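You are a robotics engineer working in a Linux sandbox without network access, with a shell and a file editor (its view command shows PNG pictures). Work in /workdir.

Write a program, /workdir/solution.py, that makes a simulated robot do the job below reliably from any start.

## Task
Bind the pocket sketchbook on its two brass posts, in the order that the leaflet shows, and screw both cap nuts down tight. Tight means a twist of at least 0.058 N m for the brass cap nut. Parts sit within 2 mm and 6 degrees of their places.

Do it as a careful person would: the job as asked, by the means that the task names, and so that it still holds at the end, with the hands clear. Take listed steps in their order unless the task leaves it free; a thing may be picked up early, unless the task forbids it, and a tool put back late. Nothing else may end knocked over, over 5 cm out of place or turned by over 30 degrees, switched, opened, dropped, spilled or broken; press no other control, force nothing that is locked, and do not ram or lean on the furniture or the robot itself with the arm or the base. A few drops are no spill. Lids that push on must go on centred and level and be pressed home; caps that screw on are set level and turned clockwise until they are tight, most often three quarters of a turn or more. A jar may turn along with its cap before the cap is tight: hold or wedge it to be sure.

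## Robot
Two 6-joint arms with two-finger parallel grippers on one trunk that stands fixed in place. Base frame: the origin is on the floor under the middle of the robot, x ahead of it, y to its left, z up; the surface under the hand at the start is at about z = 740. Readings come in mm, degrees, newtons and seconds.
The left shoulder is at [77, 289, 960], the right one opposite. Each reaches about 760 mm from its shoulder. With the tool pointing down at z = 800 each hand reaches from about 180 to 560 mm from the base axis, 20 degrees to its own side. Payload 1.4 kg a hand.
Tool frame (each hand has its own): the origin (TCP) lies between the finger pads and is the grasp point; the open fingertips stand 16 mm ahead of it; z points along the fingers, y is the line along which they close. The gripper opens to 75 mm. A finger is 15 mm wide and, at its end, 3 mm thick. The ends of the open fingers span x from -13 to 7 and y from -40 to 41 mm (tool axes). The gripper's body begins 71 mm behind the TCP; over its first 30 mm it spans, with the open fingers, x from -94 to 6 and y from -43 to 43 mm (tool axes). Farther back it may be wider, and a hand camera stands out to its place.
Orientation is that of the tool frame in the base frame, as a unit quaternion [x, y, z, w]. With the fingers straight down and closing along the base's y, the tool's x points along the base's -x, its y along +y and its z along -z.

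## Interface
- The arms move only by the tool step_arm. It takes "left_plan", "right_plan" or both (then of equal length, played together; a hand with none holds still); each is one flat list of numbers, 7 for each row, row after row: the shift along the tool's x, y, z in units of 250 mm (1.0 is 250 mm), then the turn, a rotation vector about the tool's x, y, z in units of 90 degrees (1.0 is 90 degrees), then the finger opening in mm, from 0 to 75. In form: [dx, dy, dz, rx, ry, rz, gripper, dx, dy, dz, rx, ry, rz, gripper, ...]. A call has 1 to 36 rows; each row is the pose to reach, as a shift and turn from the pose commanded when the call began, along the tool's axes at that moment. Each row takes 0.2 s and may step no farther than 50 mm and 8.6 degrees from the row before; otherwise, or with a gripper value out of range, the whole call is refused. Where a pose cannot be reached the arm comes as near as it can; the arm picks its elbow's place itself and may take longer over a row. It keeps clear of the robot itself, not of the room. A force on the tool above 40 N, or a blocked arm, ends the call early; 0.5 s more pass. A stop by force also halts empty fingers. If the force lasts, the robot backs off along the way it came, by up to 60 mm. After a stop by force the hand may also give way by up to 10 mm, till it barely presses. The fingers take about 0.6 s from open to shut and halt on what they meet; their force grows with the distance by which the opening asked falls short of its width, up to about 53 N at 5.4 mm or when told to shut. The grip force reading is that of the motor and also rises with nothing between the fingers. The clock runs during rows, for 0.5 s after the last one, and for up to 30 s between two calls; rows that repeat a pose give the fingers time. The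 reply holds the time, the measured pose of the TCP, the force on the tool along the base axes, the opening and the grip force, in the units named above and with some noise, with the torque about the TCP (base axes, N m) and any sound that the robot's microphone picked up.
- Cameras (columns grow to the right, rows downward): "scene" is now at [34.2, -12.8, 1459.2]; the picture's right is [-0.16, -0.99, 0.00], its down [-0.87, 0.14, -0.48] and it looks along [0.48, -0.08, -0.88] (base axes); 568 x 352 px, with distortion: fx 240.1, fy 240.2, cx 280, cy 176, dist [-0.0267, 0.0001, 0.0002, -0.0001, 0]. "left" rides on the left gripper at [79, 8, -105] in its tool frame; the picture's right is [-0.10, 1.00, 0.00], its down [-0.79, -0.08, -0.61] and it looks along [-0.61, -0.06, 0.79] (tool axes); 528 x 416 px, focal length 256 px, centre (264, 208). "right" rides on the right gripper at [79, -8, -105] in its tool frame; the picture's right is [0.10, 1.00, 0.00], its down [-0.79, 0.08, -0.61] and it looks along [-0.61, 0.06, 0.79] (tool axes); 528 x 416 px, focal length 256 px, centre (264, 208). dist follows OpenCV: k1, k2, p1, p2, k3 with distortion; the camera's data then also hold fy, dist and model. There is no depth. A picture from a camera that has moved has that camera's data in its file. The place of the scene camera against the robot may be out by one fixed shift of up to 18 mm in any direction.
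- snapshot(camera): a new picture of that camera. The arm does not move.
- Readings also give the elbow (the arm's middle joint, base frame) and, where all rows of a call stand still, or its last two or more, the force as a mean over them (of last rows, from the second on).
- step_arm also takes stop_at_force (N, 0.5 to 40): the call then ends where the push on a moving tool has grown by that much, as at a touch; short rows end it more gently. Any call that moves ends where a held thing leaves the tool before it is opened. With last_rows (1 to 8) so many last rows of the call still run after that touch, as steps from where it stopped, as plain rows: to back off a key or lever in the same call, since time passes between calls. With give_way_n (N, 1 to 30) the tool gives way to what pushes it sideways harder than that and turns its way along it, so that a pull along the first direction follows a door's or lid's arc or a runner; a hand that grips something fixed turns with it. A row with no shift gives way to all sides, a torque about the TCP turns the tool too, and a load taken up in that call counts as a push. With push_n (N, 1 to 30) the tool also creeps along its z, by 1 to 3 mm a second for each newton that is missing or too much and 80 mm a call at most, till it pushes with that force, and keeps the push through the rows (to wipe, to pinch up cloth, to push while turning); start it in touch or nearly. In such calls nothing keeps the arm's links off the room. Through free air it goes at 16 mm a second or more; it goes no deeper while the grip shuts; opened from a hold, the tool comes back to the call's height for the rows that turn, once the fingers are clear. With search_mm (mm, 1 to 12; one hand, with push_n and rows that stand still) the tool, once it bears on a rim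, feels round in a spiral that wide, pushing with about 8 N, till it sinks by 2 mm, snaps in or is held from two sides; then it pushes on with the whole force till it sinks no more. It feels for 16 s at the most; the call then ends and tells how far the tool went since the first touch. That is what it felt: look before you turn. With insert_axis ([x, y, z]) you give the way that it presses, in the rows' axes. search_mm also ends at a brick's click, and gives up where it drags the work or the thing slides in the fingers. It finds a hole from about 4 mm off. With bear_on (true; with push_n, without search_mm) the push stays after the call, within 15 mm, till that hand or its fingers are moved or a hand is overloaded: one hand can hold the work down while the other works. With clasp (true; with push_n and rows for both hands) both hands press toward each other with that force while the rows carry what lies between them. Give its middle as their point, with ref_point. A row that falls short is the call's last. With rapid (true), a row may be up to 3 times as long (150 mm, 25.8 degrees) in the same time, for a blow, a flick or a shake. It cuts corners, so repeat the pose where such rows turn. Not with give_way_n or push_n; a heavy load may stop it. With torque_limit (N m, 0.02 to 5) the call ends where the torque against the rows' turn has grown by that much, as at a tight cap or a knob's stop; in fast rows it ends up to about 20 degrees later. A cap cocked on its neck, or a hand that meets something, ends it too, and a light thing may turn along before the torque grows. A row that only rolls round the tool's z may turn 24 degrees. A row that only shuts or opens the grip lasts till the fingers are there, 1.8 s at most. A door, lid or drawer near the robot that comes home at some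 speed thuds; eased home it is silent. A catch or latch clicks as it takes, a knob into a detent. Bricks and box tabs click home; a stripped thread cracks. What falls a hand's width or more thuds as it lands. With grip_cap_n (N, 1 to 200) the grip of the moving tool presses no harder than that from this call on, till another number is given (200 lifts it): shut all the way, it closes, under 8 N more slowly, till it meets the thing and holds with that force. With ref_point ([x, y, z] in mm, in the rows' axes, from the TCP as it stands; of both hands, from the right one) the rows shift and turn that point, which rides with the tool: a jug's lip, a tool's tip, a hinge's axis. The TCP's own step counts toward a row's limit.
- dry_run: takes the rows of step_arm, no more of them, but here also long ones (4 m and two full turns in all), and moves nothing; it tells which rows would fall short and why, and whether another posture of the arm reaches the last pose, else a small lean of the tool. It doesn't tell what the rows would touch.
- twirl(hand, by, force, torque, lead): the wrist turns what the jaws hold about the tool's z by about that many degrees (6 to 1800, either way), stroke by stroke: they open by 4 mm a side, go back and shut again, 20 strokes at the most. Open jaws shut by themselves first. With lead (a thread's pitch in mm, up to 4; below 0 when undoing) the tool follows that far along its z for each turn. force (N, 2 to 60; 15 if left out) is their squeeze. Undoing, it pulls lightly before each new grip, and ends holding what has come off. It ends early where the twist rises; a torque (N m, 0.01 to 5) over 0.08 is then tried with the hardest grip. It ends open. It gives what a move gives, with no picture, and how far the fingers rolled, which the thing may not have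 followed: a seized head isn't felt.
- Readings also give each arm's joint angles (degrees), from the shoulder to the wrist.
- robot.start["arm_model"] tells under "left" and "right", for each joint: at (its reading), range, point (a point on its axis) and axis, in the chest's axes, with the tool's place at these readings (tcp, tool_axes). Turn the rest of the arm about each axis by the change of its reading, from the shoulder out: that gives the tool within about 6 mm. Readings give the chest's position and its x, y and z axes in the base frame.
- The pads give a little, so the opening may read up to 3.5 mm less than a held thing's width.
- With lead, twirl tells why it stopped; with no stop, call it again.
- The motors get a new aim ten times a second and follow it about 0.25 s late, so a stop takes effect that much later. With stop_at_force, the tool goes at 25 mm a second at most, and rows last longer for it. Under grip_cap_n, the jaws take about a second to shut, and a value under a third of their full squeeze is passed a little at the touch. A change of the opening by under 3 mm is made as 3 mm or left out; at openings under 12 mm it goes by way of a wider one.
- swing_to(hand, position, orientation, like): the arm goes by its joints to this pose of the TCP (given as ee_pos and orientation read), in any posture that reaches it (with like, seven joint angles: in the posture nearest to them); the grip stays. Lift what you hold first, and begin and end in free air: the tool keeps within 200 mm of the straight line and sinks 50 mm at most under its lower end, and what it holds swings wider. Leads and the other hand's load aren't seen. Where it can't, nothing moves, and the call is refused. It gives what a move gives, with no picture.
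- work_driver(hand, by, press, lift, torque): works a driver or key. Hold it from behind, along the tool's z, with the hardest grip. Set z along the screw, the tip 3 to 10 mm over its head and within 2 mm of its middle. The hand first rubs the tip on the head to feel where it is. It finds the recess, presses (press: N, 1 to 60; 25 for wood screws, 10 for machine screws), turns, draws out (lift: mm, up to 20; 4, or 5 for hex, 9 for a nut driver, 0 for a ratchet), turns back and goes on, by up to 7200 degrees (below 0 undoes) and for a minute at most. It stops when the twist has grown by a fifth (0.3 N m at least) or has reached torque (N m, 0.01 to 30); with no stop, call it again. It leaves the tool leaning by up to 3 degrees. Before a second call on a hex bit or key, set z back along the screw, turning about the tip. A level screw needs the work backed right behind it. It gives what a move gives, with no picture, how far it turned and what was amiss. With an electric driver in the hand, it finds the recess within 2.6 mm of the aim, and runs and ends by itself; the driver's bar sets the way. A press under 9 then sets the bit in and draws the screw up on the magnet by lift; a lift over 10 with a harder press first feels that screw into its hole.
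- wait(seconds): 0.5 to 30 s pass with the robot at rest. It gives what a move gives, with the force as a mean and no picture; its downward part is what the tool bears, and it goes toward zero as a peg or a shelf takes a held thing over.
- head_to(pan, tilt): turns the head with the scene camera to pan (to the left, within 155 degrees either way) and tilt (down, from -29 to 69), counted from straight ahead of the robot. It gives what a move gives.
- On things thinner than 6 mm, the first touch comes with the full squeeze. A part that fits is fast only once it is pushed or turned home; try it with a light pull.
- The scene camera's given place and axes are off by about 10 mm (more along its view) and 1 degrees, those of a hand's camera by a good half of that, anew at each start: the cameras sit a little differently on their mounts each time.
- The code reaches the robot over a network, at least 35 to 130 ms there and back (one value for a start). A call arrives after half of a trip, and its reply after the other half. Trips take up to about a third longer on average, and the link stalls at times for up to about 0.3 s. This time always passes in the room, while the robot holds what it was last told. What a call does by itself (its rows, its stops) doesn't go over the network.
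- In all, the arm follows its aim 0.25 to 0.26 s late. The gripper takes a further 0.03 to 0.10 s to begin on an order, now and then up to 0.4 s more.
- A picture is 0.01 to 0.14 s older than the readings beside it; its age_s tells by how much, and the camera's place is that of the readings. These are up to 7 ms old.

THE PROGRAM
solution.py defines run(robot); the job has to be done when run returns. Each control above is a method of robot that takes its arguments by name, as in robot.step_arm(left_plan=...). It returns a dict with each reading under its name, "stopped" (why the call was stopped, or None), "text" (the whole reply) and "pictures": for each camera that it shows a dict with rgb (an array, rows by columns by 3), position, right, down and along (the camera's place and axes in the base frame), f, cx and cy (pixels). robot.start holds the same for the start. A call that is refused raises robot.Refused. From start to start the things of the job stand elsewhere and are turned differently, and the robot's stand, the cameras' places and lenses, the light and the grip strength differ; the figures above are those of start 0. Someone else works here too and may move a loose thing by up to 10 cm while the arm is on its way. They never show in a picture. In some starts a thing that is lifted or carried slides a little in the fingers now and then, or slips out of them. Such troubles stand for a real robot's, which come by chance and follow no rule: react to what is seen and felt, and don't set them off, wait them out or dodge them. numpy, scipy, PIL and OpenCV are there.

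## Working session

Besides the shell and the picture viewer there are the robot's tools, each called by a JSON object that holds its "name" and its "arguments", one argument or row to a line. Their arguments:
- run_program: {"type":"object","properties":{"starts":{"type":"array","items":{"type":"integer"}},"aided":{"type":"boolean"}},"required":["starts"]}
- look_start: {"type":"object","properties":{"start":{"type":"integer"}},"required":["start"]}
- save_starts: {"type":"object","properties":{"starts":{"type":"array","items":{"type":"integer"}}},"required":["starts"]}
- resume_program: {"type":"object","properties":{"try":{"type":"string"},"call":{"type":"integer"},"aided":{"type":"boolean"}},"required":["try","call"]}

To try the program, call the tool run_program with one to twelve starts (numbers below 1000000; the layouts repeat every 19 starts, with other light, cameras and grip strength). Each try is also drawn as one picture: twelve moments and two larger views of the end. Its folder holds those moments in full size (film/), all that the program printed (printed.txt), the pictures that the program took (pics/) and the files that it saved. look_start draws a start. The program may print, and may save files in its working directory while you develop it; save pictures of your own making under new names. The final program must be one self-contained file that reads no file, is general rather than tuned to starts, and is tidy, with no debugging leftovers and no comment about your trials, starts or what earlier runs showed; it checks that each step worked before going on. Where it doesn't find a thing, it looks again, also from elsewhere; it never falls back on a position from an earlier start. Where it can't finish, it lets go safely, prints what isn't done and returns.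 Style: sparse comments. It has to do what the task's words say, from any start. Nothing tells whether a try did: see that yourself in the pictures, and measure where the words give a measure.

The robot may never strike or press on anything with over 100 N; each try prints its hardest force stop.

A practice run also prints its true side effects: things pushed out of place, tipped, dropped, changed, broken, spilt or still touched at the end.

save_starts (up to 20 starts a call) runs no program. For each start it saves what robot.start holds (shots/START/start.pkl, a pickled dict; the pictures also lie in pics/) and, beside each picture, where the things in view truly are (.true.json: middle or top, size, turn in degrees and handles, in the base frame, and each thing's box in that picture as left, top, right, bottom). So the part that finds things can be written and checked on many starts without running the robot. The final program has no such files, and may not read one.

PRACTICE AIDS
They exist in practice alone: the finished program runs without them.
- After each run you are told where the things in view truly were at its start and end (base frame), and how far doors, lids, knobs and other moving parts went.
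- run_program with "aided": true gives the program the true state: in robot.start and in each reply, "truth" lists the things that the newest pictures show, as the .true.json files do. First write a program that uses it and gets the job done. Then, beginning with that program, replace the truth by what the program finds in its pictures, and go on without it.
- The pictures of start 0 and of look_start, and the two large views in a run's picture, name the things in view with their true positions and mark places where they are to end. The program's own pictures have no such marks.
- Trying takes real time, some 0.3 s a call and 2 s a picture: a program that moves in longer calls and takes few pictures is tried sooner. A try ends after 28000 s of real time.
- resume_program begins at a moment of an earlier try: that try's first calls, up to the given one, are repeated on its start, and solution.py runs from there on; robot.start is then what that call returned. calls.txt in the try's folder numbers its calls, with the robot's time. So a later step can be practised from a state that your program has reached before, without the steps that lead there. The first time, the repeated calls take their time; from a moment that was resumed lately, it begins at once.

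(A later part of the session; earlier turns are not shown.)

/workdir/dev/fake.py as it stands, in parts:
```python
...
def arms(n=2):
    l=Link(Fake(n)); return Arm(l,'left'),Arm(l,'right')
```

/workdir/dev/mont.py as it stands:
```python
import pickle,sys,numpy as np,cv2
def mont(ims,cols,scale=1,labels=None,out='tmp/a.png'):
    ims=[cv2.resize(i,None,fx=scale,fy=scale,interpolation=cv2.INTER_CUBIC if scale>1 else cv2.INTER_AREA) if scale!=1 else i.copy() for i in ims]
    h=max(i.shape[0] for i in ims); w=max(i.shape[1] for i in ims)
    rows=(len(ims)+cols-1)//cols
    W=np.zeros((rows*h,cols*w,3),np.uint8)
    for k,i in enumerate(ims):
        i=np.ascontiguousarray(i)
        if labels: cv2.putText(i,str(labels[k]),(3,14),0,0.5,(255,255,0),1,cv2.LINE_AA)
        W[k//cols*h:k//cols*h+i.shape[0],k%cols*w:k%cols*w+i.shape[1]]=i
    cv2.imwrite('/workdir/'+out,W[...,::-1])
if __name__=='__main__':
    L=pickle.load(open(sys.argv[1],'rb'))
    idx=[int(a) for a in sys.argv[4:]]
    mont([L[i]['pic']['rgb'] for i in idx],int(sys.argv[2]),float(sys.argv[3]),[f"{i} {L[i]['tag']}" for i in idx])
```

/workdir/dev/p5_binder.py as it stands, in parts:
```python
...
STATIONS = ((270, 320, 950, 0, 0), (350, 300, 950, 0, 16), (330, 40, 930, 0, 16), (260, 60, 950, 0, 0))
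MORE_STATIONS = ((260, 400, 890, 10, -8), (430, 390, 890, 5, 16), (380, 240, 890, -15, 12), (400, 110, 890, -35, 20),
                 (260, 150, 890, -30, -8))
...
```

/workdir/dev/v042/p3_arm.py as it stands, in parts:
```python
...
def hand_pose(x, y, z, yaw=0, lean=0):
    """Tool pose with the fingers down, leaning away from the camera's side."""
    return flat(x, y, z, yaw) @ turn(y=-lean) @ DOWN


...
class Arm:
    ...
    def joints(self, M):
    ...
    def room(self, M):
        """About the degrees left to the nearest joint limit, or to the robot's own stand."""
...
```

```bash
cd /workdir && cat dev/p3_arm.py
```

```text
from p2_plates import *  # dev
# ---------------------------------------------------------------- an arm with its camera

DOWN, CARRY = turn(y=180), 828.
FRICTION = np.array([.17, .34, .24, .22, .2, .17])
MOST = np.array([180, 180, 180, 100.5, 85, 180])
SWING = np.array([.9, 1.2, -1, 1.2, .7, .7])
# Corners of a finger's outline in the tool frame, y counted outward from its pad.
FINGER = np.array([(5.6, .1, 16), (6.5, 2.6, 16), (6.7, 7.45, -11.5), (7, 21.2, -45),
                   (-6.8, -.1, 14.1), (-49.6, 2, -36)])
FINGER_ROOT = np.array([(7, 0, -62), (7, 27, -62), (-70, 0, -62)])
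BODY = np.array([(x, y, z) for x in (8, -94) for y in (-75, 75) for z in (-56, -75)], float)

# The hand's camera, palm and wrist, which have to stay clear of the robot's stand.
HAND = np.array([(85, 0, -110), (-44, 0, -47), (-44, 0, -200)], float)
NUDGES = sorted(((d, a) for d in range(-80, 81, 10) for a in range(0, 31, 5)), key=lambda n: abs(n[0]) + 3 * n[1])


class Trouble(Exception):
    """A step did not work out."""


def finger_outline(opening):
    rows = []
    for s in (-1, 1):
        V = (FINGER + (0, opening / 2, 0)) * (1, s, 1)
        for a, b, out, step in ((0, 1, (1, 0, 1), .8), (1, 2, (0, s, 0), 2.8), (2, 3, (0, s, 0), 3),
                                (0, 4, (0, -s, 0), 3), (4, 5, (0, -s, 0), 4)):
            rows.append(line(V[a], V[b], out, step))
    return np.vstack(rows)


def hand_pose(x, y, z, yaw=0, lean=0):
    """Tool pose with the fingers down, leaning away from the camera's side."""
    return flat(x, y, z, yaw) @ turn(y=-lean) @ DOWN


class Link:
    """The robot and its latest readings."""

    def __init__(self, robot):
        self.robot, self.now = robot, robot.start

    def call(self, name, **args):
        reply = getattr(self.robot, name)(**args)
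        if 'left_ee_pos' in reply:
            self.now = reply
        return reply

    def openings(self):
        return np.array([self.now['left_opening'], self.now['right_opening']])


class Arm:
    def __init__(self, link, side):
        self.link, self.side, self.sign = link, side, 1 if side == 'left' else -1
        start = link.robot.start
        model = start['arm_model'][side]
        chest = frame(np.array(start['chest axes']).T, start['chest position'])
        base, shoulder, _, elbow, pitch, sway, roll = apply(chest, model['point'])
        tool = chest @ frame(np.array(model['tool_axes']).T, model['tcp'])
        wrist = roll + tool[:3, 2] * ((sway - roll) @ tool[:3, 2])
        self.base, self.offset = np.r_[base[:2], shoulder[2]], norm((shoulder - base)[:2])
        self.links = norm(elbow - shoulder), norm(pitch - elbow), norm(wrist - pitch)
        self.wrist = apply(inv(tool), wrist)
        self.slack, self.trail, self.strokes = np.zeros(6), -.7 * np.sign(SWING) * FRICTION, 0
        self.lack = np.zeros(6)
        self.grip = min(75., self.read('opening'))
        self.mount = inv(self.reading()) @ View(start['pictures'][side]).given
        self.eye = self.mount
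        self.aim, self.halt, self.load, self.held = self.reading(), None, None, None
        self.samples, self.gains, self.weights, self.skew = [], None, None, np.zeros(3)
        self.refused = []
        self.calibrated = self.holding_down = False

    def read(self, name):
        return self.link.now[f'{self.side}_{name}']

    def holds(self):
        return self.load is not None and abs(self.read('opening') - self.load.width) < 4.5

    def presses(self):
        return self.read('wrist_force')[2] > 5

    def reading(self):
        return frame(Rotation.from_quat(self.read('orientation')).as_matrix(), self.read('ee_pos'))

    # Joints: azimuth, upper arm's rise, elbow bend, wrist bend, wrist sway, roll.
    def joints(self, M):
        a, b, c = self.links
        w = apply(M, self.wrist) - self.base
        azimuth = np.degrees(np.arctan2(w[1], w[0]))
        R = rot((0, 0, -azimuth)) @ M[:3, :3] @ DOWN[:3, :3]
        lean, sway, roll = -np.arctan2(R[0, 2], R[2, 2]), -np.arcsin(R[1, 2]), np.arctan2(R[1, 0], R[1, 1])
        r, z = np.hypot(w[0], w[1]) - self.offset - c * np.sin(lean), w[2] + c * np.cos(lean)
        bend = np.arccos(np.clip((r * r + z * z - a * a - b * b) / (2 * a * b), -1, 1))
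        rise = np.arctan2(z, r) + np.arctan2(b * np.sin(bend), a + b * np.cos(bend))
        return np.r_[azimuth, np.degrees([rise, bend, rise - bend - lean + np.pi / 2, sway, roll])]

    def forward(self, q):
        angles = np.radians([q[1], q[1] - q[2], q[1] - q[2] - q[3]])
        w = (self.offset + np.cos(angles) @ self.links, 0, np.sin(angles) @ self.links)
        lean = q[1] - q[2] - q[3] + 90
        return (flat(*self.base, q[0]) @ shift(*w) @ turn(y=-lean) @ turn(x=q[4]) @ turn(z=q[5]) @ DOWN
                @ shift(*-self.wrist))

    def room(self, M):
        """About the degrees left to the nearest joint limit, or to the robot's own stand."""
        q = self.needed(M, 1)
        camera, palm, wrist = apply(self.forward(q), HAND)
        clear = min(palm[0] - 238, wrist[0] - 205, max(camera[0] - 186, camera[2] - 860),
                    norm((camera - self.base)[:2]) - 80)
        return min(1.3 * (q[2] - 27), 152 - q[2], 100 - q[3], 75 - abs(q[4]), 116 - abs(q[5]), clear / 1.5,
                   *(norm(q - other) - 12 for other in self.refused))

    def access(self, M):
        return min(self.room(M), self.room(M @ shift(z=-30)))

    def reachable(self, M):
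        """This pose, or the nearest one that the arm can take."""
        out = unit((M[:3, 3] - self.base) * (1, 1, 0))
        near = (frame(rot(a * np.cross(out, UP)) @ M[:3, :3], M[:3, 3] + d * out) for d, a in NUDGES)
        return next((N for N in near if self.room(N) > 0), M)

    def azimuth(self, X):
        return np.degrees(np.arctan2(X[1] - self.base[1], X[0] - self.base[0]))

    # The true tool is tilted and lies higher or lower than read; level things in the pictures tell by how much.
    def error_basis(self, q):
        M = self.forward(q)
        columns = []
        for j in range(1, 5):
            N = self.forward(q + np.eye(6)[j])
            columns.append(np.r_[rotvec(N @ inv(M))[:2], N[2, 3] - M[2, 3]])
        stretch = (norm(M[:2, 3] - self.base[:2]) - 400) / 200
        columns = [k * c for k, c in zip((.8, .8, 2, 2), columns)] + [.5 * stretch * c for c in columns[:3]]
        columns += [.7 * np.r_[M[:2, k], 0] for k in (0, 1)] + [(.3, 0, 0), (0, .3, 0), (0, 0, 3)]
        return np.array(columns).T

    def local_spread(self, q):
        """Covariance of the error at these joint angles with that of each sample, beyond the shared causes."""
        gaps = norm((np.array([s[0] for s in self.samples]) - q) / (40, 20, 30, 25, 15, 40))
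        return np.kron(np.exp(-gaps), np.diag([.4, .4, 1.2]) ** 2)

    def learn(self, q, tilt, height, noise):
        """Take in a measured error of the corrected pose at these joint angles."""
        sample = (q, self.error_basis(q), self.error(q) + np.r_[tilt, height], np.array([.25, .25, .8]) * noise)
        self.samples = [s for s in self.samples if norm(s[0] - q) > 5][-39:] + [sample]
        angles, bases, errors, noises = zip(*self.samples)
        B = np.vstack(bases)
        K = B @ B.T + np.vstack([self.local_spread(a) for a in angles]) + np.diag(np.concatenate(noises) ** 2)
        self.gains = np.linalg.solve(K, np.concatenate(errors))
        self.weights = B.T @ self.gains

    def error(self, q):
        return self.error_basis(q) @ self.weights + self.local_spread(q) @ self.gains if self.samples else np.zeros(3)

    def corrected(self, M):
        e = self.error(self.joints(M))
        return frame(rot((e[0], e[1], 0)) @ M[:3, :3], M[:3, 3] + e[2] * UP + self.skew)

    def needed(self, M, rounds=3):
        """The joint readings at which the true tool has this pose."""
        q = self.joints(shift(*-self.skew) @ M)
        for _ in range(rounds):
            e = -self.error(q)
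            q = self.joints(frame(rot((e[0], e[1], 0)) @ M[:3, :3], M[:3, 3] + e[2] * UP - self.skew))
        return q

    def pose(self):
        return self.corrected(self.reading())

    def look(self):
        view = View(self.link.call('snapshot', camera=self.side)['pictures'][self.side])
        view.tool = frame(view.given[:3, :3] @ self.mount[:3, :3].T, self.read('ee_pos'))
        view.pose = self.corrected(view.tool) @ self.eye
        for s in (-1, 1):
            V = (np.vstack([FINGER, FINGER_ROOT]) + (0, self.read('opening') / 2, 0)) * (1, s, 1)
            for part in (V[[0, 1, 2, 4, 5]], V[2:]):
                view.cover(view.hidden, apply(inv(self.eye), part), 3)
        view.cover(view.hidden, apply(inv(self.eye), BODY), 3)
        REC(self, view)  # dev
        return view

    def level_by(self, view, *faces):
        """Correct the true pose by level faces, each a camera-frame pose and a known height."""
        tool = view.pose @ inv(self.eye)
        poses = [(view.pose @ M, height) for M, height in faces]
        normal = unit(np.median([W[:3, 2] for W, _ in poses], 0))
        rise = np.median([height + (tool - W)[:3, 3] @ normal for W, height in poses]) - tool[2, 3]
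        tilt = np.degrees(np.cross(normal, UP))[:2]
        LOG('  level', self.side, tilt, rise, 'had', self.error(self.joints(view.tool)))  # dev
        self.learn(self.joints(view.tool), tilt, rise, (min(norm(M[:3, 3]) for M, _ in faces) / 150) ** 1.5)
        view.pose = self.corrected(view.tool) @ self.eye

    def calibrate(self, view):
        """Find the camera's true place on the hand from the outline of the open fingers; gives a new picture."""
        view.hidden[:] = 0
        model, nominal = finger_outline(self.read('opening')), inv(self.mount)
        M = view.align([shift(z=z) @ nominal for z in range(-21, 22, 3)], model, 34, darker=True)
        M, found = view.fit(M, model, 5, (6, 6, 6, .4, .4, .4), prior=nominal)
        LOG('calibrate', self.side, share(found), twist(M @ self.mount))  # dev
        if share(found) > .86:
            self.eye, self.calibrated = inv(M), True
        return self.look()

    def step(self, poses, **options):
        """Command these poses, a row each; tells whether all were run."""
        self.halt, alarms = None, 0
        while poses and not self.halt:
            count = len(poses) if len(poses) <= 30 else 24
            plan, openings = [], self.link.openings()
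            for M in poses[:count]:
                d = twist(inv(self.aim) @ M)
                plan += [*d[:3] / 250, *d[3:] / 90, self.grip]
            reply = self.link.call('step_arm', **{f'{self.side}_plan': [float(v) for v in plan]}, **options)
            self.halt = reply['stopped'] or next((v for k, v in reply.items() if 'out of reach' in k), None)
            self.aim = self.reading() if self.halt else poses[count - 1]
            if self.halt: LOG('  HALT', self.halt, openings, self.link.openings())  # dev
            # One layer of a clamped stack may lose touch with a pad while the grip still holds.
            if 'left the tool' in str(self.halt) and abs(self.link.openings() - openings).max() < 2 and alarms < 6:
                self.halt, alarms = None, alarms + 1
                count = np.argmin([norm(twist(inv(self.aim) @ M)) for M in poses[:count]])
            poses = poses[count:]
        self.slack = np.clip(self.joints(self.aim) - self.joints(self.reading()), -2.2 * FRICTION, 2.2 * FRICTION)
        return not self.halt

    def run(self, poses, **options):
        if not self.step(poses, **options):
            raise Trouble(f'the {self.side} arm was stopped: {self.halt}')

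    def move(self, goal, speed=30., **options):
        """Move the true tool to a pose, leading each joint by its friction; speed is in mm a row."""
        q0, q1 = self.joints(self.reading()), self.needed(goal)
        lead = np.where(abs(q1 - q0) > .04, np.sign(q1 - q0) * FRICTION, self.slack)
        qa, qb = q0 + self.slack, q1 + lead
        way = [self.forward(q) for q in np.linspace(qa, qb, 5)]
        A, B, steps = way[0], way[-1], [inv(M) @ N for M, N in zip(way, way[1:])]
        n = int(4 * max(max(norm(M[:3, 3]) / speed, norm(rotvec(M)) / 6) for M in steps)) + 1
        marks = np.r_[.3 / n, np.arange(1, n) / n, 1 - np.array([.45, .15, 0, 0]) / n]
        rows = [self.forward(qa + t * (qb - qa)) for t in marks]
        rows = [shift(z=max(A[2, 3] + t * (B - A)[2, 3] - M[2, 3], 0)) @ M for t, M in zip(marks, rows)]
        self.aim = A
        return self.step([self.forward(np.minimum(self.joints(M), MOST)) for M in rows], **options)

    def go(self, goal, speed=30., within=4.):
        """Move through free air, round the robot's body if that is in the way, and make sure of getting there."""
        way = [goal]
        for _ in range(3):
            for M in way:
                if not self.move(M, speed) and self.link.now['stopped']:
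                    raise Trouble(f'the {self.side} arm was stopped: {self.halt}')
            miss = twist(inv(goal) @ self.pose())
            if norm(miss[:3]) + norm(miss[3:]) < within:
                return
            detour = self.halt and min(goal[2, 3], self.pose()[2, 3]) > CARRY - 10
            way = [self.reachable(shift(50, 0, 20) @ M) for M in (self.pose(), goal) if detour] + [goal]
        if norm(miss[:3]) + norm(miss[3:]) > within + 6:
            self.refused.append(self.needed(goal))
            raise Trouble(f'the {self.side} arm does not reach its goal')

    def stroke(self, goal, size=1.):
        """Come down slowly on a pose, each joint always from the same side, and learn how far they trail."""
        q = self.needed(goal)
        self.strokes = self.strokes * (norm(q - self.joints(self.reading())) < 12)
        start, q = self.joints(self.aim), q + self.trail
        top = q + size * SWING
        n = int(max(abs(top - start).max() / 2.5, 1)) + 1
        rows = [start + (top - start) * k / n for k in range(1, n + 1)]
        rows += [q + t * size * SWING for t in (1, .7, .45, .25, .1, .04, 0, 0)]
        self.run([self.forward(row) for row in rows])
        if not self.presses():
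            self.strokes = min(self.strokes + 1, 4)
            self.trail += (np.clip(q - self.joints(self.reading()), -.9, .9) - self.trail) / (self.strokes + .3)

    def plunge(self, start, depth, **options):
        """After a stroke, go on from this pose straight down, a millimetre a row."""
        first = self.forward(self.needed(start) + self.trail)
        return self.step([shift(z=-d) @ first for d in (*np.linspace(1, depth, int(depth)), depth, depth)], **options)

    def follow(self, poses, opening, **options):
        """Set the fingers, then keep the true tool on a path that begins where it is."""
        q = np.array([self.needed(M) for M in poses])
        rows = list(q + self.lack + FRICTION * np.tanh(np.gradient(q, axis=0) / .08))
        pause = [self.aim] * (opening != self.grip) * (1 if opening else 2)
        self.grip = opening
        self.run(pause + [self.forward(row) for row in rows + rows[-1:]], **options)
        if opening:
            self.lack += .5 * np.clip(q[-1] - self.joints(self.reading()), -.6, .6)

    def fingers(self, opening, force=None):
        self.grip = opening
        self.step([self.aim] * (3 if force else 1), **({'grip_cap_n': force} if force else {}))
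        return self.read('opening')
```

```bash
cd /workdir && sed -n 286,296p runs/045_start3/calls.txt | cut -c1-330; grep -c "" runs/045_start3/calls.txt; for r in runs/04*_start*/ runs/039*/; do c=$(grep -c "does not reach" $r/log.txt 2>/dev/null); [ "$c" != "0" ] && echo $r $c; done; grep -B6 -A2 "does not reach" runs/045_start10/log.txt runs/045_start13/log.txt | sed 's/  */ /g' | cut -c18-220
```

```text
286 590.4 s step_arm
287 590.4 s snapshot
288 594.0 s step_arm
289 594.1 s snapshot
290 597.9 s step_arm
291 599.8 s step_arm
292 600.1 s snapshot
293 604.2 s step_arm
294 606.0 s step_arm
295 607.8 s step_arm
296 610.6 s step_arm
997
runs/042_start1/ 2
runs/042_start3/ 6
runs/042_start4/ 7
runs/042_start5/ 8
runs/042_start7/ 1
runs/042_start9/ 2
runs/045_start10/ 1
runs/045_start13/ 1
runs/045_start3/ 29
log.txt-p186 c564 rub 4 [ 2.5 -10.29 -1.26] [0.9, -2.7, 1.6]
log.txt-p187 c574 see white page block 0.81 0.39 [-11.46 38.79 10.03 10.79 9.56 -4.03]
log.txt-p187 c574 CKPT 574 t 1215.8 07:16:09
log.txt-p187 c574 next white page block [8. 8. 8. 8. 8. 8.] 2.5 0 False
log.txt-p188 c576 see white page block 0.85 0.19 [ 0.49 1.7 1.15 -1.13 -0.51 0.36]
log.txt-p188 c576 slide white page block right [ 387.54 -151.17 741.08] 1.41 by [29.9 63.29 0. ] 0.0 7.75
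log.txt:p188 c576 TROUBLE the right arm does not reach its goal
log.txt-p188 c576 go < travel < _drop_travel < rub < slide < stack_next < next_step < work
log.txt-p196 c602 found pink divider [418. 4. 766.] 1.43

log.txt-p156 c428 CKPT 428 t 936.8 07:11:00
log.txt-p156 c428 next pink divider [8. 8. 8. 8. 8. 8.] 15.56 3 False
log.txt-p157 c430 see pink divider 0.85 0.56 [-1.2 1.49 2.62 -0.57 -1.59 -0.62]
log.txt-p157 c430 book 0.31 0.38 0.18 5 [ -3.2 -1.7 -10.66 0.58 0.31 0.89]
log.txt-p157 c430 posts? 0.31 [0.46 0.08]
log.txt-p157 c430 slide pink divider right [ 521.07 -150.49 733.74] 16.0 by [19.78 15.29 0. ] 0.0 6.62
log.txt:p157 c430 TROUBLE the right arm does not reach its goal
log.txt-p157 c430 go < travel < _drop_travel < rub < slide < stack_next < next_step < work
log.txt-p165 c456 found pink divider [ 521. -141. 753.] 1.35
```

View /workdir/runs/045_start3/film.png

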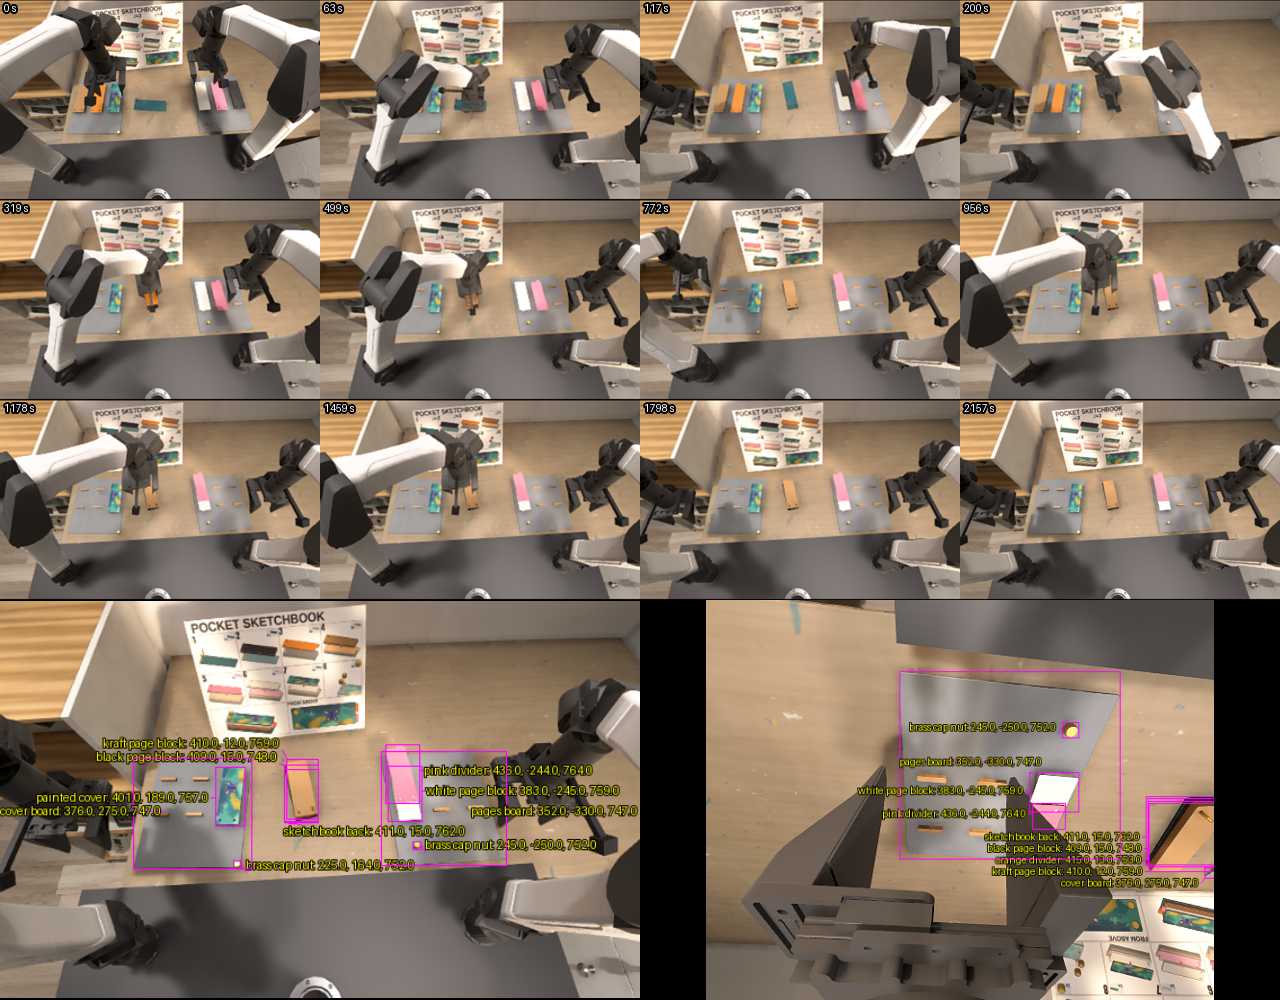

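```bash
cd /workdir && for r in runs/042_start{1,3,4,5,7,9}; do echo $r; grep -A1 "does not reach" $r/log.txt | grep "go <" | cut -d' ' -f3- | sort | uniq -c; done; grep -c HALT runs/045_start3/log.txt; cat dev/t_reach.py | head -30; cat dev/fake.py | head -40; ls shots | head -30
```

```text
runs/042_start1
      1 go < pick < relocate < stack_next < next_step < work
      1 go < pick < stack_next < next_step < work
runs/042_start3
      6 go < travel < _drop_travel < survey < work
runs/042_start4
      3 go < pick < relocate < stack_next < next_step < work
      3 go < pick < stack_next < next_step < work
      1 go < travel < _drop_travel < pick < stack_next < next_step < work
runs/042_start5
      1 go < pick < relocate < stack_next < next_step < work
      7 go < pick < stack_next < next_step < work
runs/042_start7
      1 go < pick < stack_next < next_step < work
runs/042_start9
      2 go < travel < _drop_travel < pick < stack_next < next_step < work
0
from fake import *
import json
def truth(n): return json.load(open(f'/workdir/shots/{n%19}/pics/000_scene.true.json'))['things']
def alltruth(n):
    T={}
    for c in ('scene','left','right'):
        for t in json.load(open(f'/workdir/shots/{n%19}/pics/000_{c}.true.json'))['things']:
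            T[(t['name'],tuple(t['centre']))]=t
    return list(T.values())
if __name__=='__main__':
  for n in range(19):
    A=arms(n); T={t['name']:t for t in alltruth(n)}
    t=T['sketchbook back']; W=flat(*t['centre'][:2],744,t['yaw'])@shift(-69)
    best=[]
    for a in A:
        for yaw in (0,180):
            for x in (20,45,70,100,135):
                ok=[l for l in range(-30,31,5) if a.room(W@hand_pose(x,0,11,yaw,l))>5]
                if ok: best.append((a.side[0],yaw,x,min(ok,key=abs)))
    s=''
    for p in ORDER:
        t2=T.get(p.name)
        if not t2: s+=' ?'; continue
        a=A[0] if t2['centre'][1]>0 else A[1]
        P=flat(*t2['centre'][:2],755+p.thick,t2['yaw'] if p is not WHITE else t2['yaw']+180)@shift(-p.mid-5.5*bool(p.tab))
        ok=[l for l in range(0,41,2) if a.room(P@hand_pose(30,0,8,0,l))>5]
        s+=' %s'%(min(ok) if ok else 'X')
    print(n,t['centre'][:2],t['yaw'],'lean',s,' '.join('%s%d/%d:%d'%b for b in best))
from rec import *
class Fake:
    def __init__(s,n=2): s.start=pickle.load(open(f'/workdir/shots/{n}/start.pkl','rb'))
def arms(n=2):
    l=Link(Fake(n)); return Arm(l,'left'),Arm(l,'right')
0
1
10
11
12
13
14
15
16
17
18
2
3
4
5
6
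7
8
9
```

```bash
cd /workdir/dev && python3 - <<'E'
from fake import *
for n in (3,4,0,10):
    for a in arms(n):
        print(n,a.side,a.base.round(),[round(a.room(hand_pose(x,a.sign*y,z,a.sign*yaw,l)),1) for x,y,z,yaw,l in STATIONS+MORE_STATIONS])
a=arms(3)[0]
for x,y,z,yaw,l in STATIONS+MORE_STATIONS: print(a.joints(hand_pose(x,a.sign*y,z,a.sign*yaw,l)).round())
E
cd ..; grep -n "c29[2-6]\|c31[4-9]" runs/045_start3/log.txt | head; ls runs/045_start3; python3 dev/rec.py 045_start3 3 .8 93 94 95; grep -l "survey" runs/0{39,40}*/log.txt | head
```

```text
3 left [ 60. 300. 960.] [np.float64(17.5), np.float64(33.0), np.float64(29.5), np.float64(15.4), np.float64(25.1), np.float64(42.6), np.float64(41.1), np.float64(47.8), np.float64(23.5)]
3 right [  60. -300.  960.] [np.float64(17.6), np.float64(33.0), np.float64(29.5), np.float64(15.4), np.float64(25.1), np.float64(42.6), np.float64(41.1), np.float64(47.8), np.float64(23.5)]
4 left [ 60. 300. 960.] [np.float64(17.6), np.float64(33.1), np.float64(29.5), np.float64(15.5), np.float64(25.1), np.float64(42.6), np.float64(41.2), np.float64(47.9), np.float64(23.5)]
4 right [  60. -300.  960.] [np.float64(17.6), np.float64(33.1), np.float64(29.5), np.float64(15.5), np.float64(25.1), np.float64(42.7), np.float64(41.2), np.float64(47.9), np.float64(23.5)]
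0 left [ 60. 300. 960.] [np.float64(17.6), np.float64(33.0), np.float64(29.4), np.float64(15.4), np.float64(25.1), np.float64(42.6), np.float64(41.1), np.float64(47.8), np.float64(23.4)]
0 right [  60. -300.  960.] [np.float64(17.6), np.float64(33.0), np.float64(29.5), np.float64(15.4), np.float64(25.1), np.float64(42.6), np.float64(41.1), np.float64(47.8), np.float64(23.5)]
10 left [ 60. 300. 960.] [np.float64(17.6), np.float64(33.0), np.float64(29.5), np.float64(15.5), np.float64(25.1), np.float64(42.6), np.float64(41.1), np.float64(47.9), np.float64(23.5)]
10 right [  60. -300.  960.] [np.float64(17.6), np.float64(33.1), np.float64(29.5), np.float64(15.5), np.float64(25.1), np.float64(42.6), np.float64(41.2), np.float64(47.9), np.float64(23.5)]
[  5.  93. 101.  82.  -0.  -5.]
[-0. 91. 98. 67.  0.  0.]
[-44.  71.  78.  71.  11.  43.]
[-45.  74.  80.  85.   0.  45.]
[ 23.  80. 103.  75.   2. -13.]
[14. 69. 86. 57. -2. -8.]
[-11.  77.  96.  59.  -1.  -4.]
[-29.  70.  88.  52.  -2.  -6.]
[-35.  74.  96.  77.  -1.   5.]
201:p94 c292 TROUBLE the left arm does not reach its goal
202:p94 c292 go < travel < _drop_travel < survey < work
203:p102 c314   found painted cover [403. 189. 758.] 1.32
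204:p102 c314   found pink divider [ 435. -249.  766.] 1.34
205:p102 c314   found kraft page block [411.  16. 764.] 1.34
206:p102 c314   found white page block [ 281. -251.  774.] 0.37
207:p102 c314 nuts 0.50@225,160 0.12@357,263 0.09@300,468 0.09@360,349 0.09@337,-347 0.08@461,344
208:p103 c317 TROUBLE the left arm does not reach its goal
209:p103 c317 go < travel < _drop_travel < survey < work
calls.txt
ckpt.pkl
film
film.png
log.txt
pics
printed.txt
rec.pkl
solution.py
```

View /workdir/tmp/a.png

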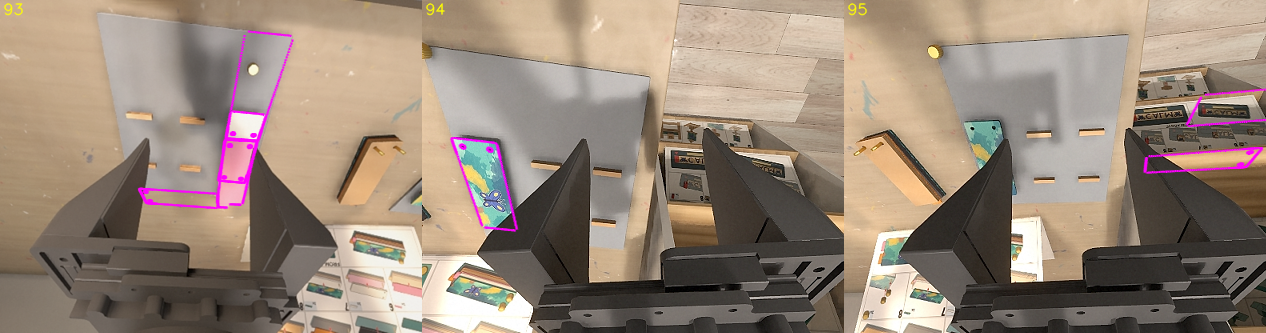

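```bash
cd /workdir && sed -n 1,330p dev/p6_nuts.py
```

```text
from p5_binder import *  # dev
# ---------------------------------------------------------------- the nuts

NUT_FORCE, TIGHT_FORCE, HOLD_FORCE = 20., 60., 25.
NUT_DEPTH, OVER_COVER, STROKE, STROKE_OPENING = 11., 20., 70, 26.
# Twists (N m) of a nut that bears firmly on the cover and of one at its stop; 0.058 is asked for.
FIRM, STOPPED = .14, .3
PATIENCE = 30
LEANS = (-34, -26, -16, -8, 0, 8, 16, 24, 32, 40)
HOLD = hand_pose(138, 0, tip_drop(30) - sum(plate.thick for plate in (BACK,) + ORDER), 180, 30)
# Fingertips, then the other low points of the hand.
TIPS = np.array([(x, y, z) for x, z in ((5.6, 16), (-6.8, 14.1), (-14, 6)) for y in (-20, -12, 12, 20)])
BULK = np.array([(x, y, z) for x, z in ((-50, -36), (-94, -71), (-96, -150), (96, -92), (7, -45))
                 for y in (-45, 0, 45)])


def nut_grip(X, yaw, lean=0):
    return hand_pose(*X, yaw, lean) @ shift(z=-NUT_DEPTH)


def nut_height(pitch):
    """How high the middle of a nut with this pitch is over the ground."""
    return nut_extent(abs(np.sin(np.radians(pitch))), abs(np.cos(np.radians(pitch))))


def post_grip(book, side, heading):
    """Tool pose round the nut on a post, with the fingertips just over the cover."""
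    return levelled(book) @ hand_pose(0, side * POST_Y, OVER_COVER, heading)


def intrusion(relief, M, points):
    P = apply(M, points)
    return np.maximum(under(relief, P) - P[:, 2], 0)


class Binder(Stacker):
    def sight(self, arm, X, radius):
        """The loose nut that shows best near a place, or None."""
        view = arm.look()
        view.hidden = self.hide_nuts(view, inv(view.pose) @ self.table.book(), view.hidden)
        spots = [view.on_level(view.project(P), X[2]) for _, P in brass_spots(view)[:6] if norm((P - X)[:2]) < radius]
        best = min((Sighting(view, P) for P in [X] + spots), key=lambda s: s.misfit.min() + norm(s.X - X) / 150)
        NOTE(view, 'nut', M=inv(view.pose) @ frame(rot(np.degrees(np.cross(UP, AXES[best.misfit.argmin()])) * 1.2), best.X), rows=NUT_SHAPE[36:72:3])  # dev
        LOG('sight', best.misfit.min(), best.misfit[0], best.X, norm(best.X - X), len(spots))  # dev
        return best if best.misfit.min() < 3 and best.misfit[0] < 5 else None

    def inspect(self, X):
        """Look at a loose nut from three sides: its middle and the way to its closed end, or None."""
        sightings = []
        for roll in (-60, 0, 60, 0, -60):
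            arm = min(self.arms, key=lambda arm: norm(X - arm.base))
            arm.grip = 75.
            self.travel(arm, arm.reachable(nut_grip(X, arm.azimuth(X) + roll) @ shift(z=-50)), 8)
            seen = self.sight(arm, X, 130)
            if seen:
                sightings = [s for s in sightings if norm(np.cross(seen.X - s.X, s.ray)) < 12] + [seen]
                X = seen.X
            elif not roll and not sightings:
                return None
            if len(sightings) >= 3:
                break
        if len(sightings) < 2:
            return None
        across = [np.eye(3) - np.outer(s.ray, s.ray) for s in sightings]
        X = np.linalg.solve(sum(across) + .02 * np.eye(3), sum(A @ s.X for A, s in zip(across, sightings)) + .02 * X)
        misfit = np.mean([s.misfit for s in sightings], 0)
        axis = AXES[np.argmin(misfit + .4 * ((AXES[:, 2] > .05) & (AXES[:, 2] < 1)))]
        closed = sum(s.closed_end(axis) for s in sightings)
        LOG('triangulated', X)  # dev
        height = nut_height(np.degrees(np.arccos(axis[2])))
        X[2] = max(np.clip(self.table.floor(X) + height, X[2] - 4, X[2] + 1), self.table.floor(X, -15) + height)
        X[:2] = np.mean([s.view.on_level(s.view.project(s.X), X[2]) for s in sightings], 0)[:2]
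        LOG('inspect', X, axis, misfit.min(), misfit[0], closed, self.table.floor(X))  # dev
        return (X, axis if closed >= 0 else -axis) if misfit.min() < 2.8 else None

    def nut_grips(self, X, axis):
        """The workable grips on a loose nut: (cost, arm, yaw, lean, the nut's pitch toward the camera)."""
        relief = self.table.relief(X)[0]
        soft, wide = blur(relief, 1.5), grown(relief, 8)
        out = []
        for yaw in range(-180, 180, 10):
            ahead, aside, up = rot((0, 0, -yaw)) @ axis
            for lean in LEANS if abs(aside) < .28 else ():
                G = nut_grip(X, yaw, lean)
                crowding = under(soft, apply(G, TIPS)).mean() - TABLE + intrusion(wide + 4, G, BULK).max()
                for arm in self.arms:
                    room = arm.access(G)
                    if room > 2:
                        cost = crowding + 4 * abs(aside) + 3 * ramp(room, 14, 2) + abs(arm.joints(G)[5]) / 100
                        out.append((cost + self.whim(), arm, yaw, lean, np.degrees(np.arctan2(-ahead, up))))
        return sorted(out, key=lambda g: g[0])

    def nut_places(self, arm, X, lean):
        """The best flat, free and handy place to let go of a nut with this lean: (cost, point, yaw)."""
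        relief, known = self.table.relief(X)
        high, low, wide = grown(relief, 28), -grown(-relief, 28), grown(relief, 8)
        points = np.array([(x, y, 0) for x in range(300, 540, 15) for y in range(-450, 451, 15)], float)
        points[:, 2] = under(high, points)
        safe = under(cv2.erode(known, round_kernel(30 / CELL)), points) > 0
        points = points[safe & (points[:, 2] <= BOARD) & (points[:, 2] == under(low, points))]
        costs = abs(norm((points - arm.base)[:, :2]) - 340) / 40 + norm((points - X)[:, :2]) / 150
        for k in np.argsort(costs)[:150]:
            for roll in (0, -30, 30, -60, 60):
                P, yaw = points[k] + 9.5 * UP, arm.azimuth(points[k]) + roll
                G = nut_grip(P, yaw, lean)
                if arm.access(G) > 6 and not intrusion(wide + 4, G, BULK).any():
                    return costs[k], points[k], yaw
        return np.inf, None, None

    def take_nut(self, arm, X, yaw, lean):
        arm.grip = 36.
        self.travel(arm, arm.reachable(nut_grip(X, yaw, lean) @ shift(z=-32)))
        for back in (15, 0, 0, 0):
            seen = self.sight(arm, X, 30 if back else 12)
            if not seen:
                return False
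            X = seen.view.on_level(seen.view.project(seen.X), X[2])
            x, y, z = apply(inv(arm.pose()), X)
            LOG('  in tool', x, y, z, arm.read('wrist_force'))  # dev
            if abs(x) < 2.5 and abs(y) < 3.5 and z < NUT_DEPTH + (9 if arm.presses() else 2):
                break
            arm.stroke(nut_grip(X, yaw, lean) @ shift(z=-back), .6)
        if not arm.presses():
            arm.plunge(nut_grip(X, yaw, lean), 3)
        x, _, z = apply(inv(arm.pose()), X)
        LOG('  touch', x, z, arm.read('wrist_force'))  # dev
        arm.load, arm.held = NUT, inv(arm.eye) @ shift(x, 0, np.clip(z, 9.5, 15)) @ DOWN
        arm.fingers(0., NUT_FORCE)
        LOG('width', arm.read('opening'))  # dev
        if not arm.holds():
            raise Trouble('the fingers missed the nut')
        arm.go(arm.reachable(shift(z=25) @ arm.pose()), 8, 8)
        if not lean:
            self.check_load(arm, arm.look(), 1)
        return True

    def put_nut(self, arm, P, yaw, lean, pitch):
        """Let the nut down on the ground at P; it stands up by itself if it is nearer upright than lying."""
        goal = hand_pose(*P + nut_height(pitch) * UP, yaw, lean) @ shift(*-(arm.eye @ arm.held)[:3, 3])
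        self.travel(arm, arm.reachable(shift(z=22) @ goal))
        if not arm.holds():
            raise Trouble('the nut has slipped out')
        arm.stroke(shift(z=6) @ goal, .6)
        arm.plunge(shift(z=6) @ goal, 8)
        LOG('put', twist(inv(goal) @ arm.pose()), arm.read('wrist_force'))  # dev
        arm.fingers(26.)
        self.let_go(arm, 40.)
        self.table.nuts.insert(0, P + NUT_HALF * UP)

    @staticmethod
    def stroke_room(arm, book, side, heading):
        return min(arm.access(post_grip(book, side, heading - k * STROKE)) for k in (0, .5, 1))

    def best_post(self, arm):
        """The bare post and the heading, counted from the book's, with the most room and the best view, or None."""
        options = []
        for side in self.table.bare():
            for heading in range(-170, 180, 10):
                room = self.stroke_room(arm, self.table.book(), side, heading)
                if room > 4:
                    options.append((min(room, 14) - abs(abs(heading) - 100) / 12 + side * arm.sign, side, heading))
        return max(options)[1:] if options else None

    def cap_next(self):
        """One step toward setting a nut on a bare post."""
        table = self.table
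        if not table.nuts:
            self.survey()
            if not table.nuts:
                raise Trouble('no loose nut was found')
        X = table.nuts.pop(0)
        found = self.inspect(X)
        if not found:
            table.no_nuts.append(X)
            return
        X, axis = found
        table.nuts = [X] + [P for P in table.nuts if norm((P - X)[:2]) > 45]
        grips = self.nut_grips(X, axis)
        if not grips:
            raise Trouble('the nut cannot be reached')
        direct = [g for g in grips if g[3] == 0 and g[0] < grips[0][0] + 4]
        if axis[2] > .97 and direct:
            _, arm, yaw, _, _ = direct[0]
            post = self.best_post(arm)
            if not post and not self.relocate(BACK, self.book_badness, 1):
                raise Trouble('the posts cannot be reached')
            if post and self.take_nut(arm, X, yaw, 0):
                del table.nuts[0]
                self.set_on(arm, *post)
            return
        places = {(arm, lean): self.nut_places(arm, X, lean) for arm in {g[1] for g in grips} for lean in LEANS}

        def badness(grip, lean):
            pitch = abs(wrap(grip[4] - grip[3] + lean))
            toppling = pitch / 8 + 8 * ramp(pitch, 35, 50)
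            return grip[0] + places[grip[1], lean][0] + toppling + (abs(grip[3]) + abs(lean)) / 40

        grip, after = min(((grip, lean) for grip in grips for lean in LEANS), key=lambda option: badness(*option))
        _, arm, yaw, lean, pitch = grip
        _, P, heading = places[arm, after]
        LOG('right', arm.side, yaw, lean, pitch, 'to', P, heading, after, badness(grip, after))  # dev
        if P is None:
            raise Trouble('there is no place to stand the nut up')
        if self.take_nut(arm, X, yaw, lean):
            del table.nuts[0]
            self.put_nut(arm, P, heading, after, pitch - lean + after)

    def approach(self, arm, side, heading):
        """Measure the book from above at both ends of a stroke."""
        for h in (heading - STROKE, heading):
            self.travel(arm, arm.reachable(shift(z=60) @ post_grip(self.table.book(), side, h)))
            book = self.find_book(arm, *self.look_at_book(arm), 30, 1.5)
        return book

    def set_on(self, arm, side, heading):
        """Set the held nut on a post and start it on the thread."""
        table = self.table
        self.approach(arm, side, heading)
        nudges = (0, -1.2, 1.2, 0, -2.4, 2.4)
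        if QUICK == 'miss': nudges = (3.5 * side,) + nudges  # dev
        for _ in self.lowerings(arm, flat(0, side * POST_Y, 0, heading), 0, nudges):
            arm.load, table.turns[side] = None, 0
            self.twist_nut(arm, side, (arm.eye @ arm.held)[:3, 3], NUT_FORCE, 1)
            if self.is_fast(arm, side):
                break
            arm.load = NUT
            del table.turns[side]
        self.let_go(arm, STROKE_OPENING)
        arm.fingers(75.)
        self.see(arm, BACK, 24)

    def is_fast(self, arm, side):
        """Pull lightly: tells whether the cover round a post comes along with the nut in the fingers."""
        before, start = arm.look(), arm.pose()
        arm.move(shift(z=12) @ start, 3)
        uv = before.project(apply(self.table.book(), [(x, side * y, 0) for x in range(-12, 25) for y in range(-6, 30)]))
        uv = uv[before.sees(uv, before.cover(before.hidden, apply(arm.held, NUT.box), 3))]
        likeness = np.corrcoef([view.detail(uv).ravel() for view in (before, arm.look())])[0, 1]
        LOG('pull', likeness, len(uv), (arm.pose() - start)[:3, 3], TRUTH(self))  # dev
        if likeness < .7:
            return False
        arm.move(start, 3)
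        return True

    def twist_nut(self, arm, side, place, force, parts):
        """Grip the nut at this place in the tool and turn it clockwise by a stroke; gives the twists felt."""
        pivot = apply(arm.pose(), place)
        start, twists = shift(*-pivot - 1.5 * UP) @ arm.pose() @ shift(y=place[1]), []
        for angles in np.linspace((0, 1), (parts - 1, parts), parts) * STROKE / parts:
            angles = np.linspace(*angles, int(STROKE / parts / 8) + 2)
            arm.follow([shift(*pivot) @ turn(z=-a) @ start for a in angles], 0., grip_cap_n=force)
            if abs(arm.read('opening') - NUT.width) > 3:
                del self.table.turns[side]
                raise Trouble('the nut is not on its post')
            self.table.turns[side] += STROKE / parts
            readings = [arm.read('torque')[2]]
            while len(readings) < 3 and np.mean(readings) > STOPPED:
                readings.append(arm.link.call('wait', seconds=.5)[f'{arm.side}_torque'][2])
            twists.append(np.mean(readings))
            LOG('  twist', np.array(readings), (arm.joints(arm.aim) - arm.joints(arm.reading()))[5], arm.read('finger_force'), arm.read('wrist_force'), twist(inv(shift(*pivot) @ turn(z=-angles[-1]) @ start) @ arm.pose())[:3])  # dev
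            if twists[-1] > STOPPED:
                break
        return twists

    def turn_back(self, arm, side, heading):
        """Open the fingers a little and turn them back round the nut."""
        book = self.table.book()
        now = wrap(yaw_of(arm.pose()) + 180 - yaw_of(book))
        headings = np.linspace(now, heading, int(abs(heading - now) / 8) + 2)
        arm.follow([post_grip(book, side, h) for h in headings], STROKE_OPENING)

    def straddle(self, arm, side, heading):
        """Get the nut on a post between the open fingers; gives its place in the tool."""
        lead = np.zeros(3)
        for k in range(7):
            book = self.find_book(arm, *self.look_at_book(arm), 10)
            place = apply(inv(arm.pose()), apply(book, (0, side * POST_Y, OVER_COVER - NUT_DEPTH)))
            LOG('  post in tool', place, book[:2, 3], yaw_of(book))  # dev
            if (abs(place - NUT_DEPTH * UP) < (2.5, 2.5, 2)).all():
                return place
            goal = post_grip(book, side, heading)
            miss = (goal - arm.pose())[:3, 3]
            if k and norm(miss) < 6:
                lead += miss / 2
            arm.move(shift(*lead) @ goal, 5)
        raise Trouble('the fingers do not get round the nut')

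    def screw_down(self, arm, side, heading):
        """Turn a nut, stroke by stroke, till it stops or has long been bearing firmly on the cover."""
        table, firm = self.table, []
        arm.grip = STROKE_OPENING
        arm.move(shift(z=22) @ post_grip(self.approach(arm, side, heading), side, heading), 8)
        for _ in range(9 * 360 // STROKE):
            nearly_down = table.nut(side)[2] < NUT_HALF + .1
            place = self.straddle(arm, side, heading)
            twists = self.twist_nut(arm, side, place, *((TIGHT_FORCE, 4) if nearly_down else (NUT_FORCE, 1)))
            LOG('turns', side, table.turns[side], table.book()[:3, 3], yaw_of(table.book()), TRUTH(self))  # dev
            self.turn_back(arm, side, heading)
            if QUICK and _ == 1: table.tight.add(side); self.rise(arm); table.nut = lambda s: Table.nut(SimpleNamespace(tight=(), turns=table.turns), s); return  # dev
            if twists[-1] > STOPPED or nearly_down and np.mean(twists) > FIRM:
                firm.append(max(twists))
            if twists[-1] > STOPPED or len(firm) == 6:
                break
        else:
            raise Trouble('the nut does not get tight')
        arm.go(shift(z=25) @ arm.pose(), 8)
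        if self.nut_gap(arm, side) > 2.5:
            raise Trouble('the nut has jammed above the cover')
        print(f'A nut is down on the cover and tight at {max(firm):.2f} N m.')
        table.tight.add(side)
        self.rise(arm)

    def nut_gap(self, arm, side):
        view, hidden = self.look_at_book(arm)
        seated = inv(view.pose) @ self.find_book(arm, view, hidden, 10) @ shift(0, side * POST_Y, NUT_HALF)
        fits = [view.fit(seated @ shift(z=z), nut_outline, 3, (.3, .3, 3, .3, .3, .1), plain=3) for z in (0, 2, 4)]
        M, found = max(fits, key=lambda f: share(f[1]))
        NOTE(view, 'nut', M=M, rows=nut_outline(M), found=found)  # dev
        LOG('nut gap', share(found), (inv(seated) @ M)[:3, 3])  # dev
        return (inv(seated) @ M)[2, 3]

    def roles(self, W):
        """For the book at this pose: (badness, the arm that turns, its heading). The other clamps the far end."""
        book = levelled(W, self.table.height())
        arm, heading = (self.arms[1], -80) if yaw_of(book) > 0 else (self.arms[0], 150)
        if abs(abs(yaw_of(book)) - 95) > 40:
            return 99, arm, heading
        room = min(self.other(arm).access(book @ HOLD), *(self.stroke_room(arm, book, s, heading) for s in (1, -1)))
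        return max(20 - room, 0) + norm((book - self.table.book())[:2, 3]) / 100, arm, heading
```

```bash
cd /workdir && for r in runs/039_* runs/040_*; do s=${r##*start}; echo "$s L$((s%19)) $(grep -c ' nuts ' $r/log.txt) $(grep -m1 ' nuts ' $r/log.txt | cut -d' ' -f1,4-)"; done
```

```text
41 L3 1 p9 0.55@247,-251 0.47@224,161 0.13@364,105 0.11@487,255 0.10@329,452 0.08@336,307
43 L5 2 p9 0.60@272,-237 0.34@293,362 0.05@156,-76 0.04@361,478 0.03@277,527 0.02@468,297
46 L8 2 p9 1.27@419,247 0.20@533,-514 0.16@435,306 0.08@286,-89 0.08@375,505 0.06@582,264
47 L9 1 p9 0.54@280,199 0.44@304,-382 0.08@190,102 0.06@289,537 0.03@429,-18 0.03@358,527
48 L10 1 p9 0.74@224,259 0.64@262,-350 0.12@330,324 0.05@202,-380 0.04@282,483 0.02@483,274
49 L11 1 p9 0.68@328,325 0.32@511,-465 0.09@574,246 0.07@307,-186 0.05@367,499 0.05@503,-26
50 L12 3 p9 0.77@389,212 0.55@493,-194 0.40@374,168 0.10@299,84 0.09@454,219 0.06@298,-44
51 L13 2 p9 1.04@405,158 0.20@580,-462 0.14@460,318 0.12@234,355 0.09@294,-99 0.05@414,-115
52 L14 3 p9 1.41@349,-125 0.52@303,265 0.07@499,248 0.05@173,-233 0.03@300,532 0.02@369,333
53 L15 3 p9 0.80@423,310 0.43@550,-229 0.12@364,388 0.10@454,177 0.09@313,-170 0.08@359,441
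57 L0 2 p9 1.27@370,-220 0.96@295,160 0.06@411,472 0.05@235,344 0.05@362,442 0.04@227,66
63 L6 1 p9 0.93@400,342 0.81@402,-154 0.13@249,366 0.09@268,-316 0.06@292,-100 0.06@291,-87
76 L0 1 p9 1.16@303,167 1.06@369,-223 0.08@390,432 0.04@229,348 0.04@411,476 0.04@315,434
77 L1 1 p9 1.28@394,-253 0.68@291,156 0.10@413,395 0.07@230,333 0.07@226,-133 0.04@362,434
78 L2 8 p9 1.01@372,283 0.94@353,-372 0.10@307,188 0.06@349,503 0.05@565,293 0.05@309,197
80 L4 1 p9 1.04@315,153 0.46@314,-370 0.17@366,299 0.04@202,-79 0.04@192,-266 0.02@379,497
82 L6 3 p9 0.77@399,-156 0.56@403,341 0.13@252,365 0.06@282,85 0.04@365,503 0.04@579,258
83 L7 1 p9 1.04@304,204 0.45@317,-298 0.12@516,276 0.09@197,69 0.07@345,499 0.06@343,481
84 L8 2 p9 1.03@399,227 0.22@538,-474 0.17@427,297 0.06@360,509 0.06@292,106 0.03@266,-89
86 L10 2 p9 0.73@224,259 0.61@261,-347 0.13@332,325 0.04@358,476 0.03@287,479 0.02@320,9
89 L13 2 p9 1.02@405,159 0.20@578,-460 0.14@243,358 0.05@330,336 0.05@282,-272 0.05@412,-115
92 L16 1 p9 1.44@399,132 0.51@526,-240 0.17@311,-191 0.09@284,66 0.08@390,385 0.05@287,37
93 L17 1 p9 1.66@322,81 1.00@329,-305 0.06@355,435 0.06@535,146 0.05@375,159 0.05@499,-12
94 L18 1 p9 0.79@301,264 0.45@322,-445 0.31@346,226 0.13@495,170 0.06@458,-85 0.05@340,436
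```

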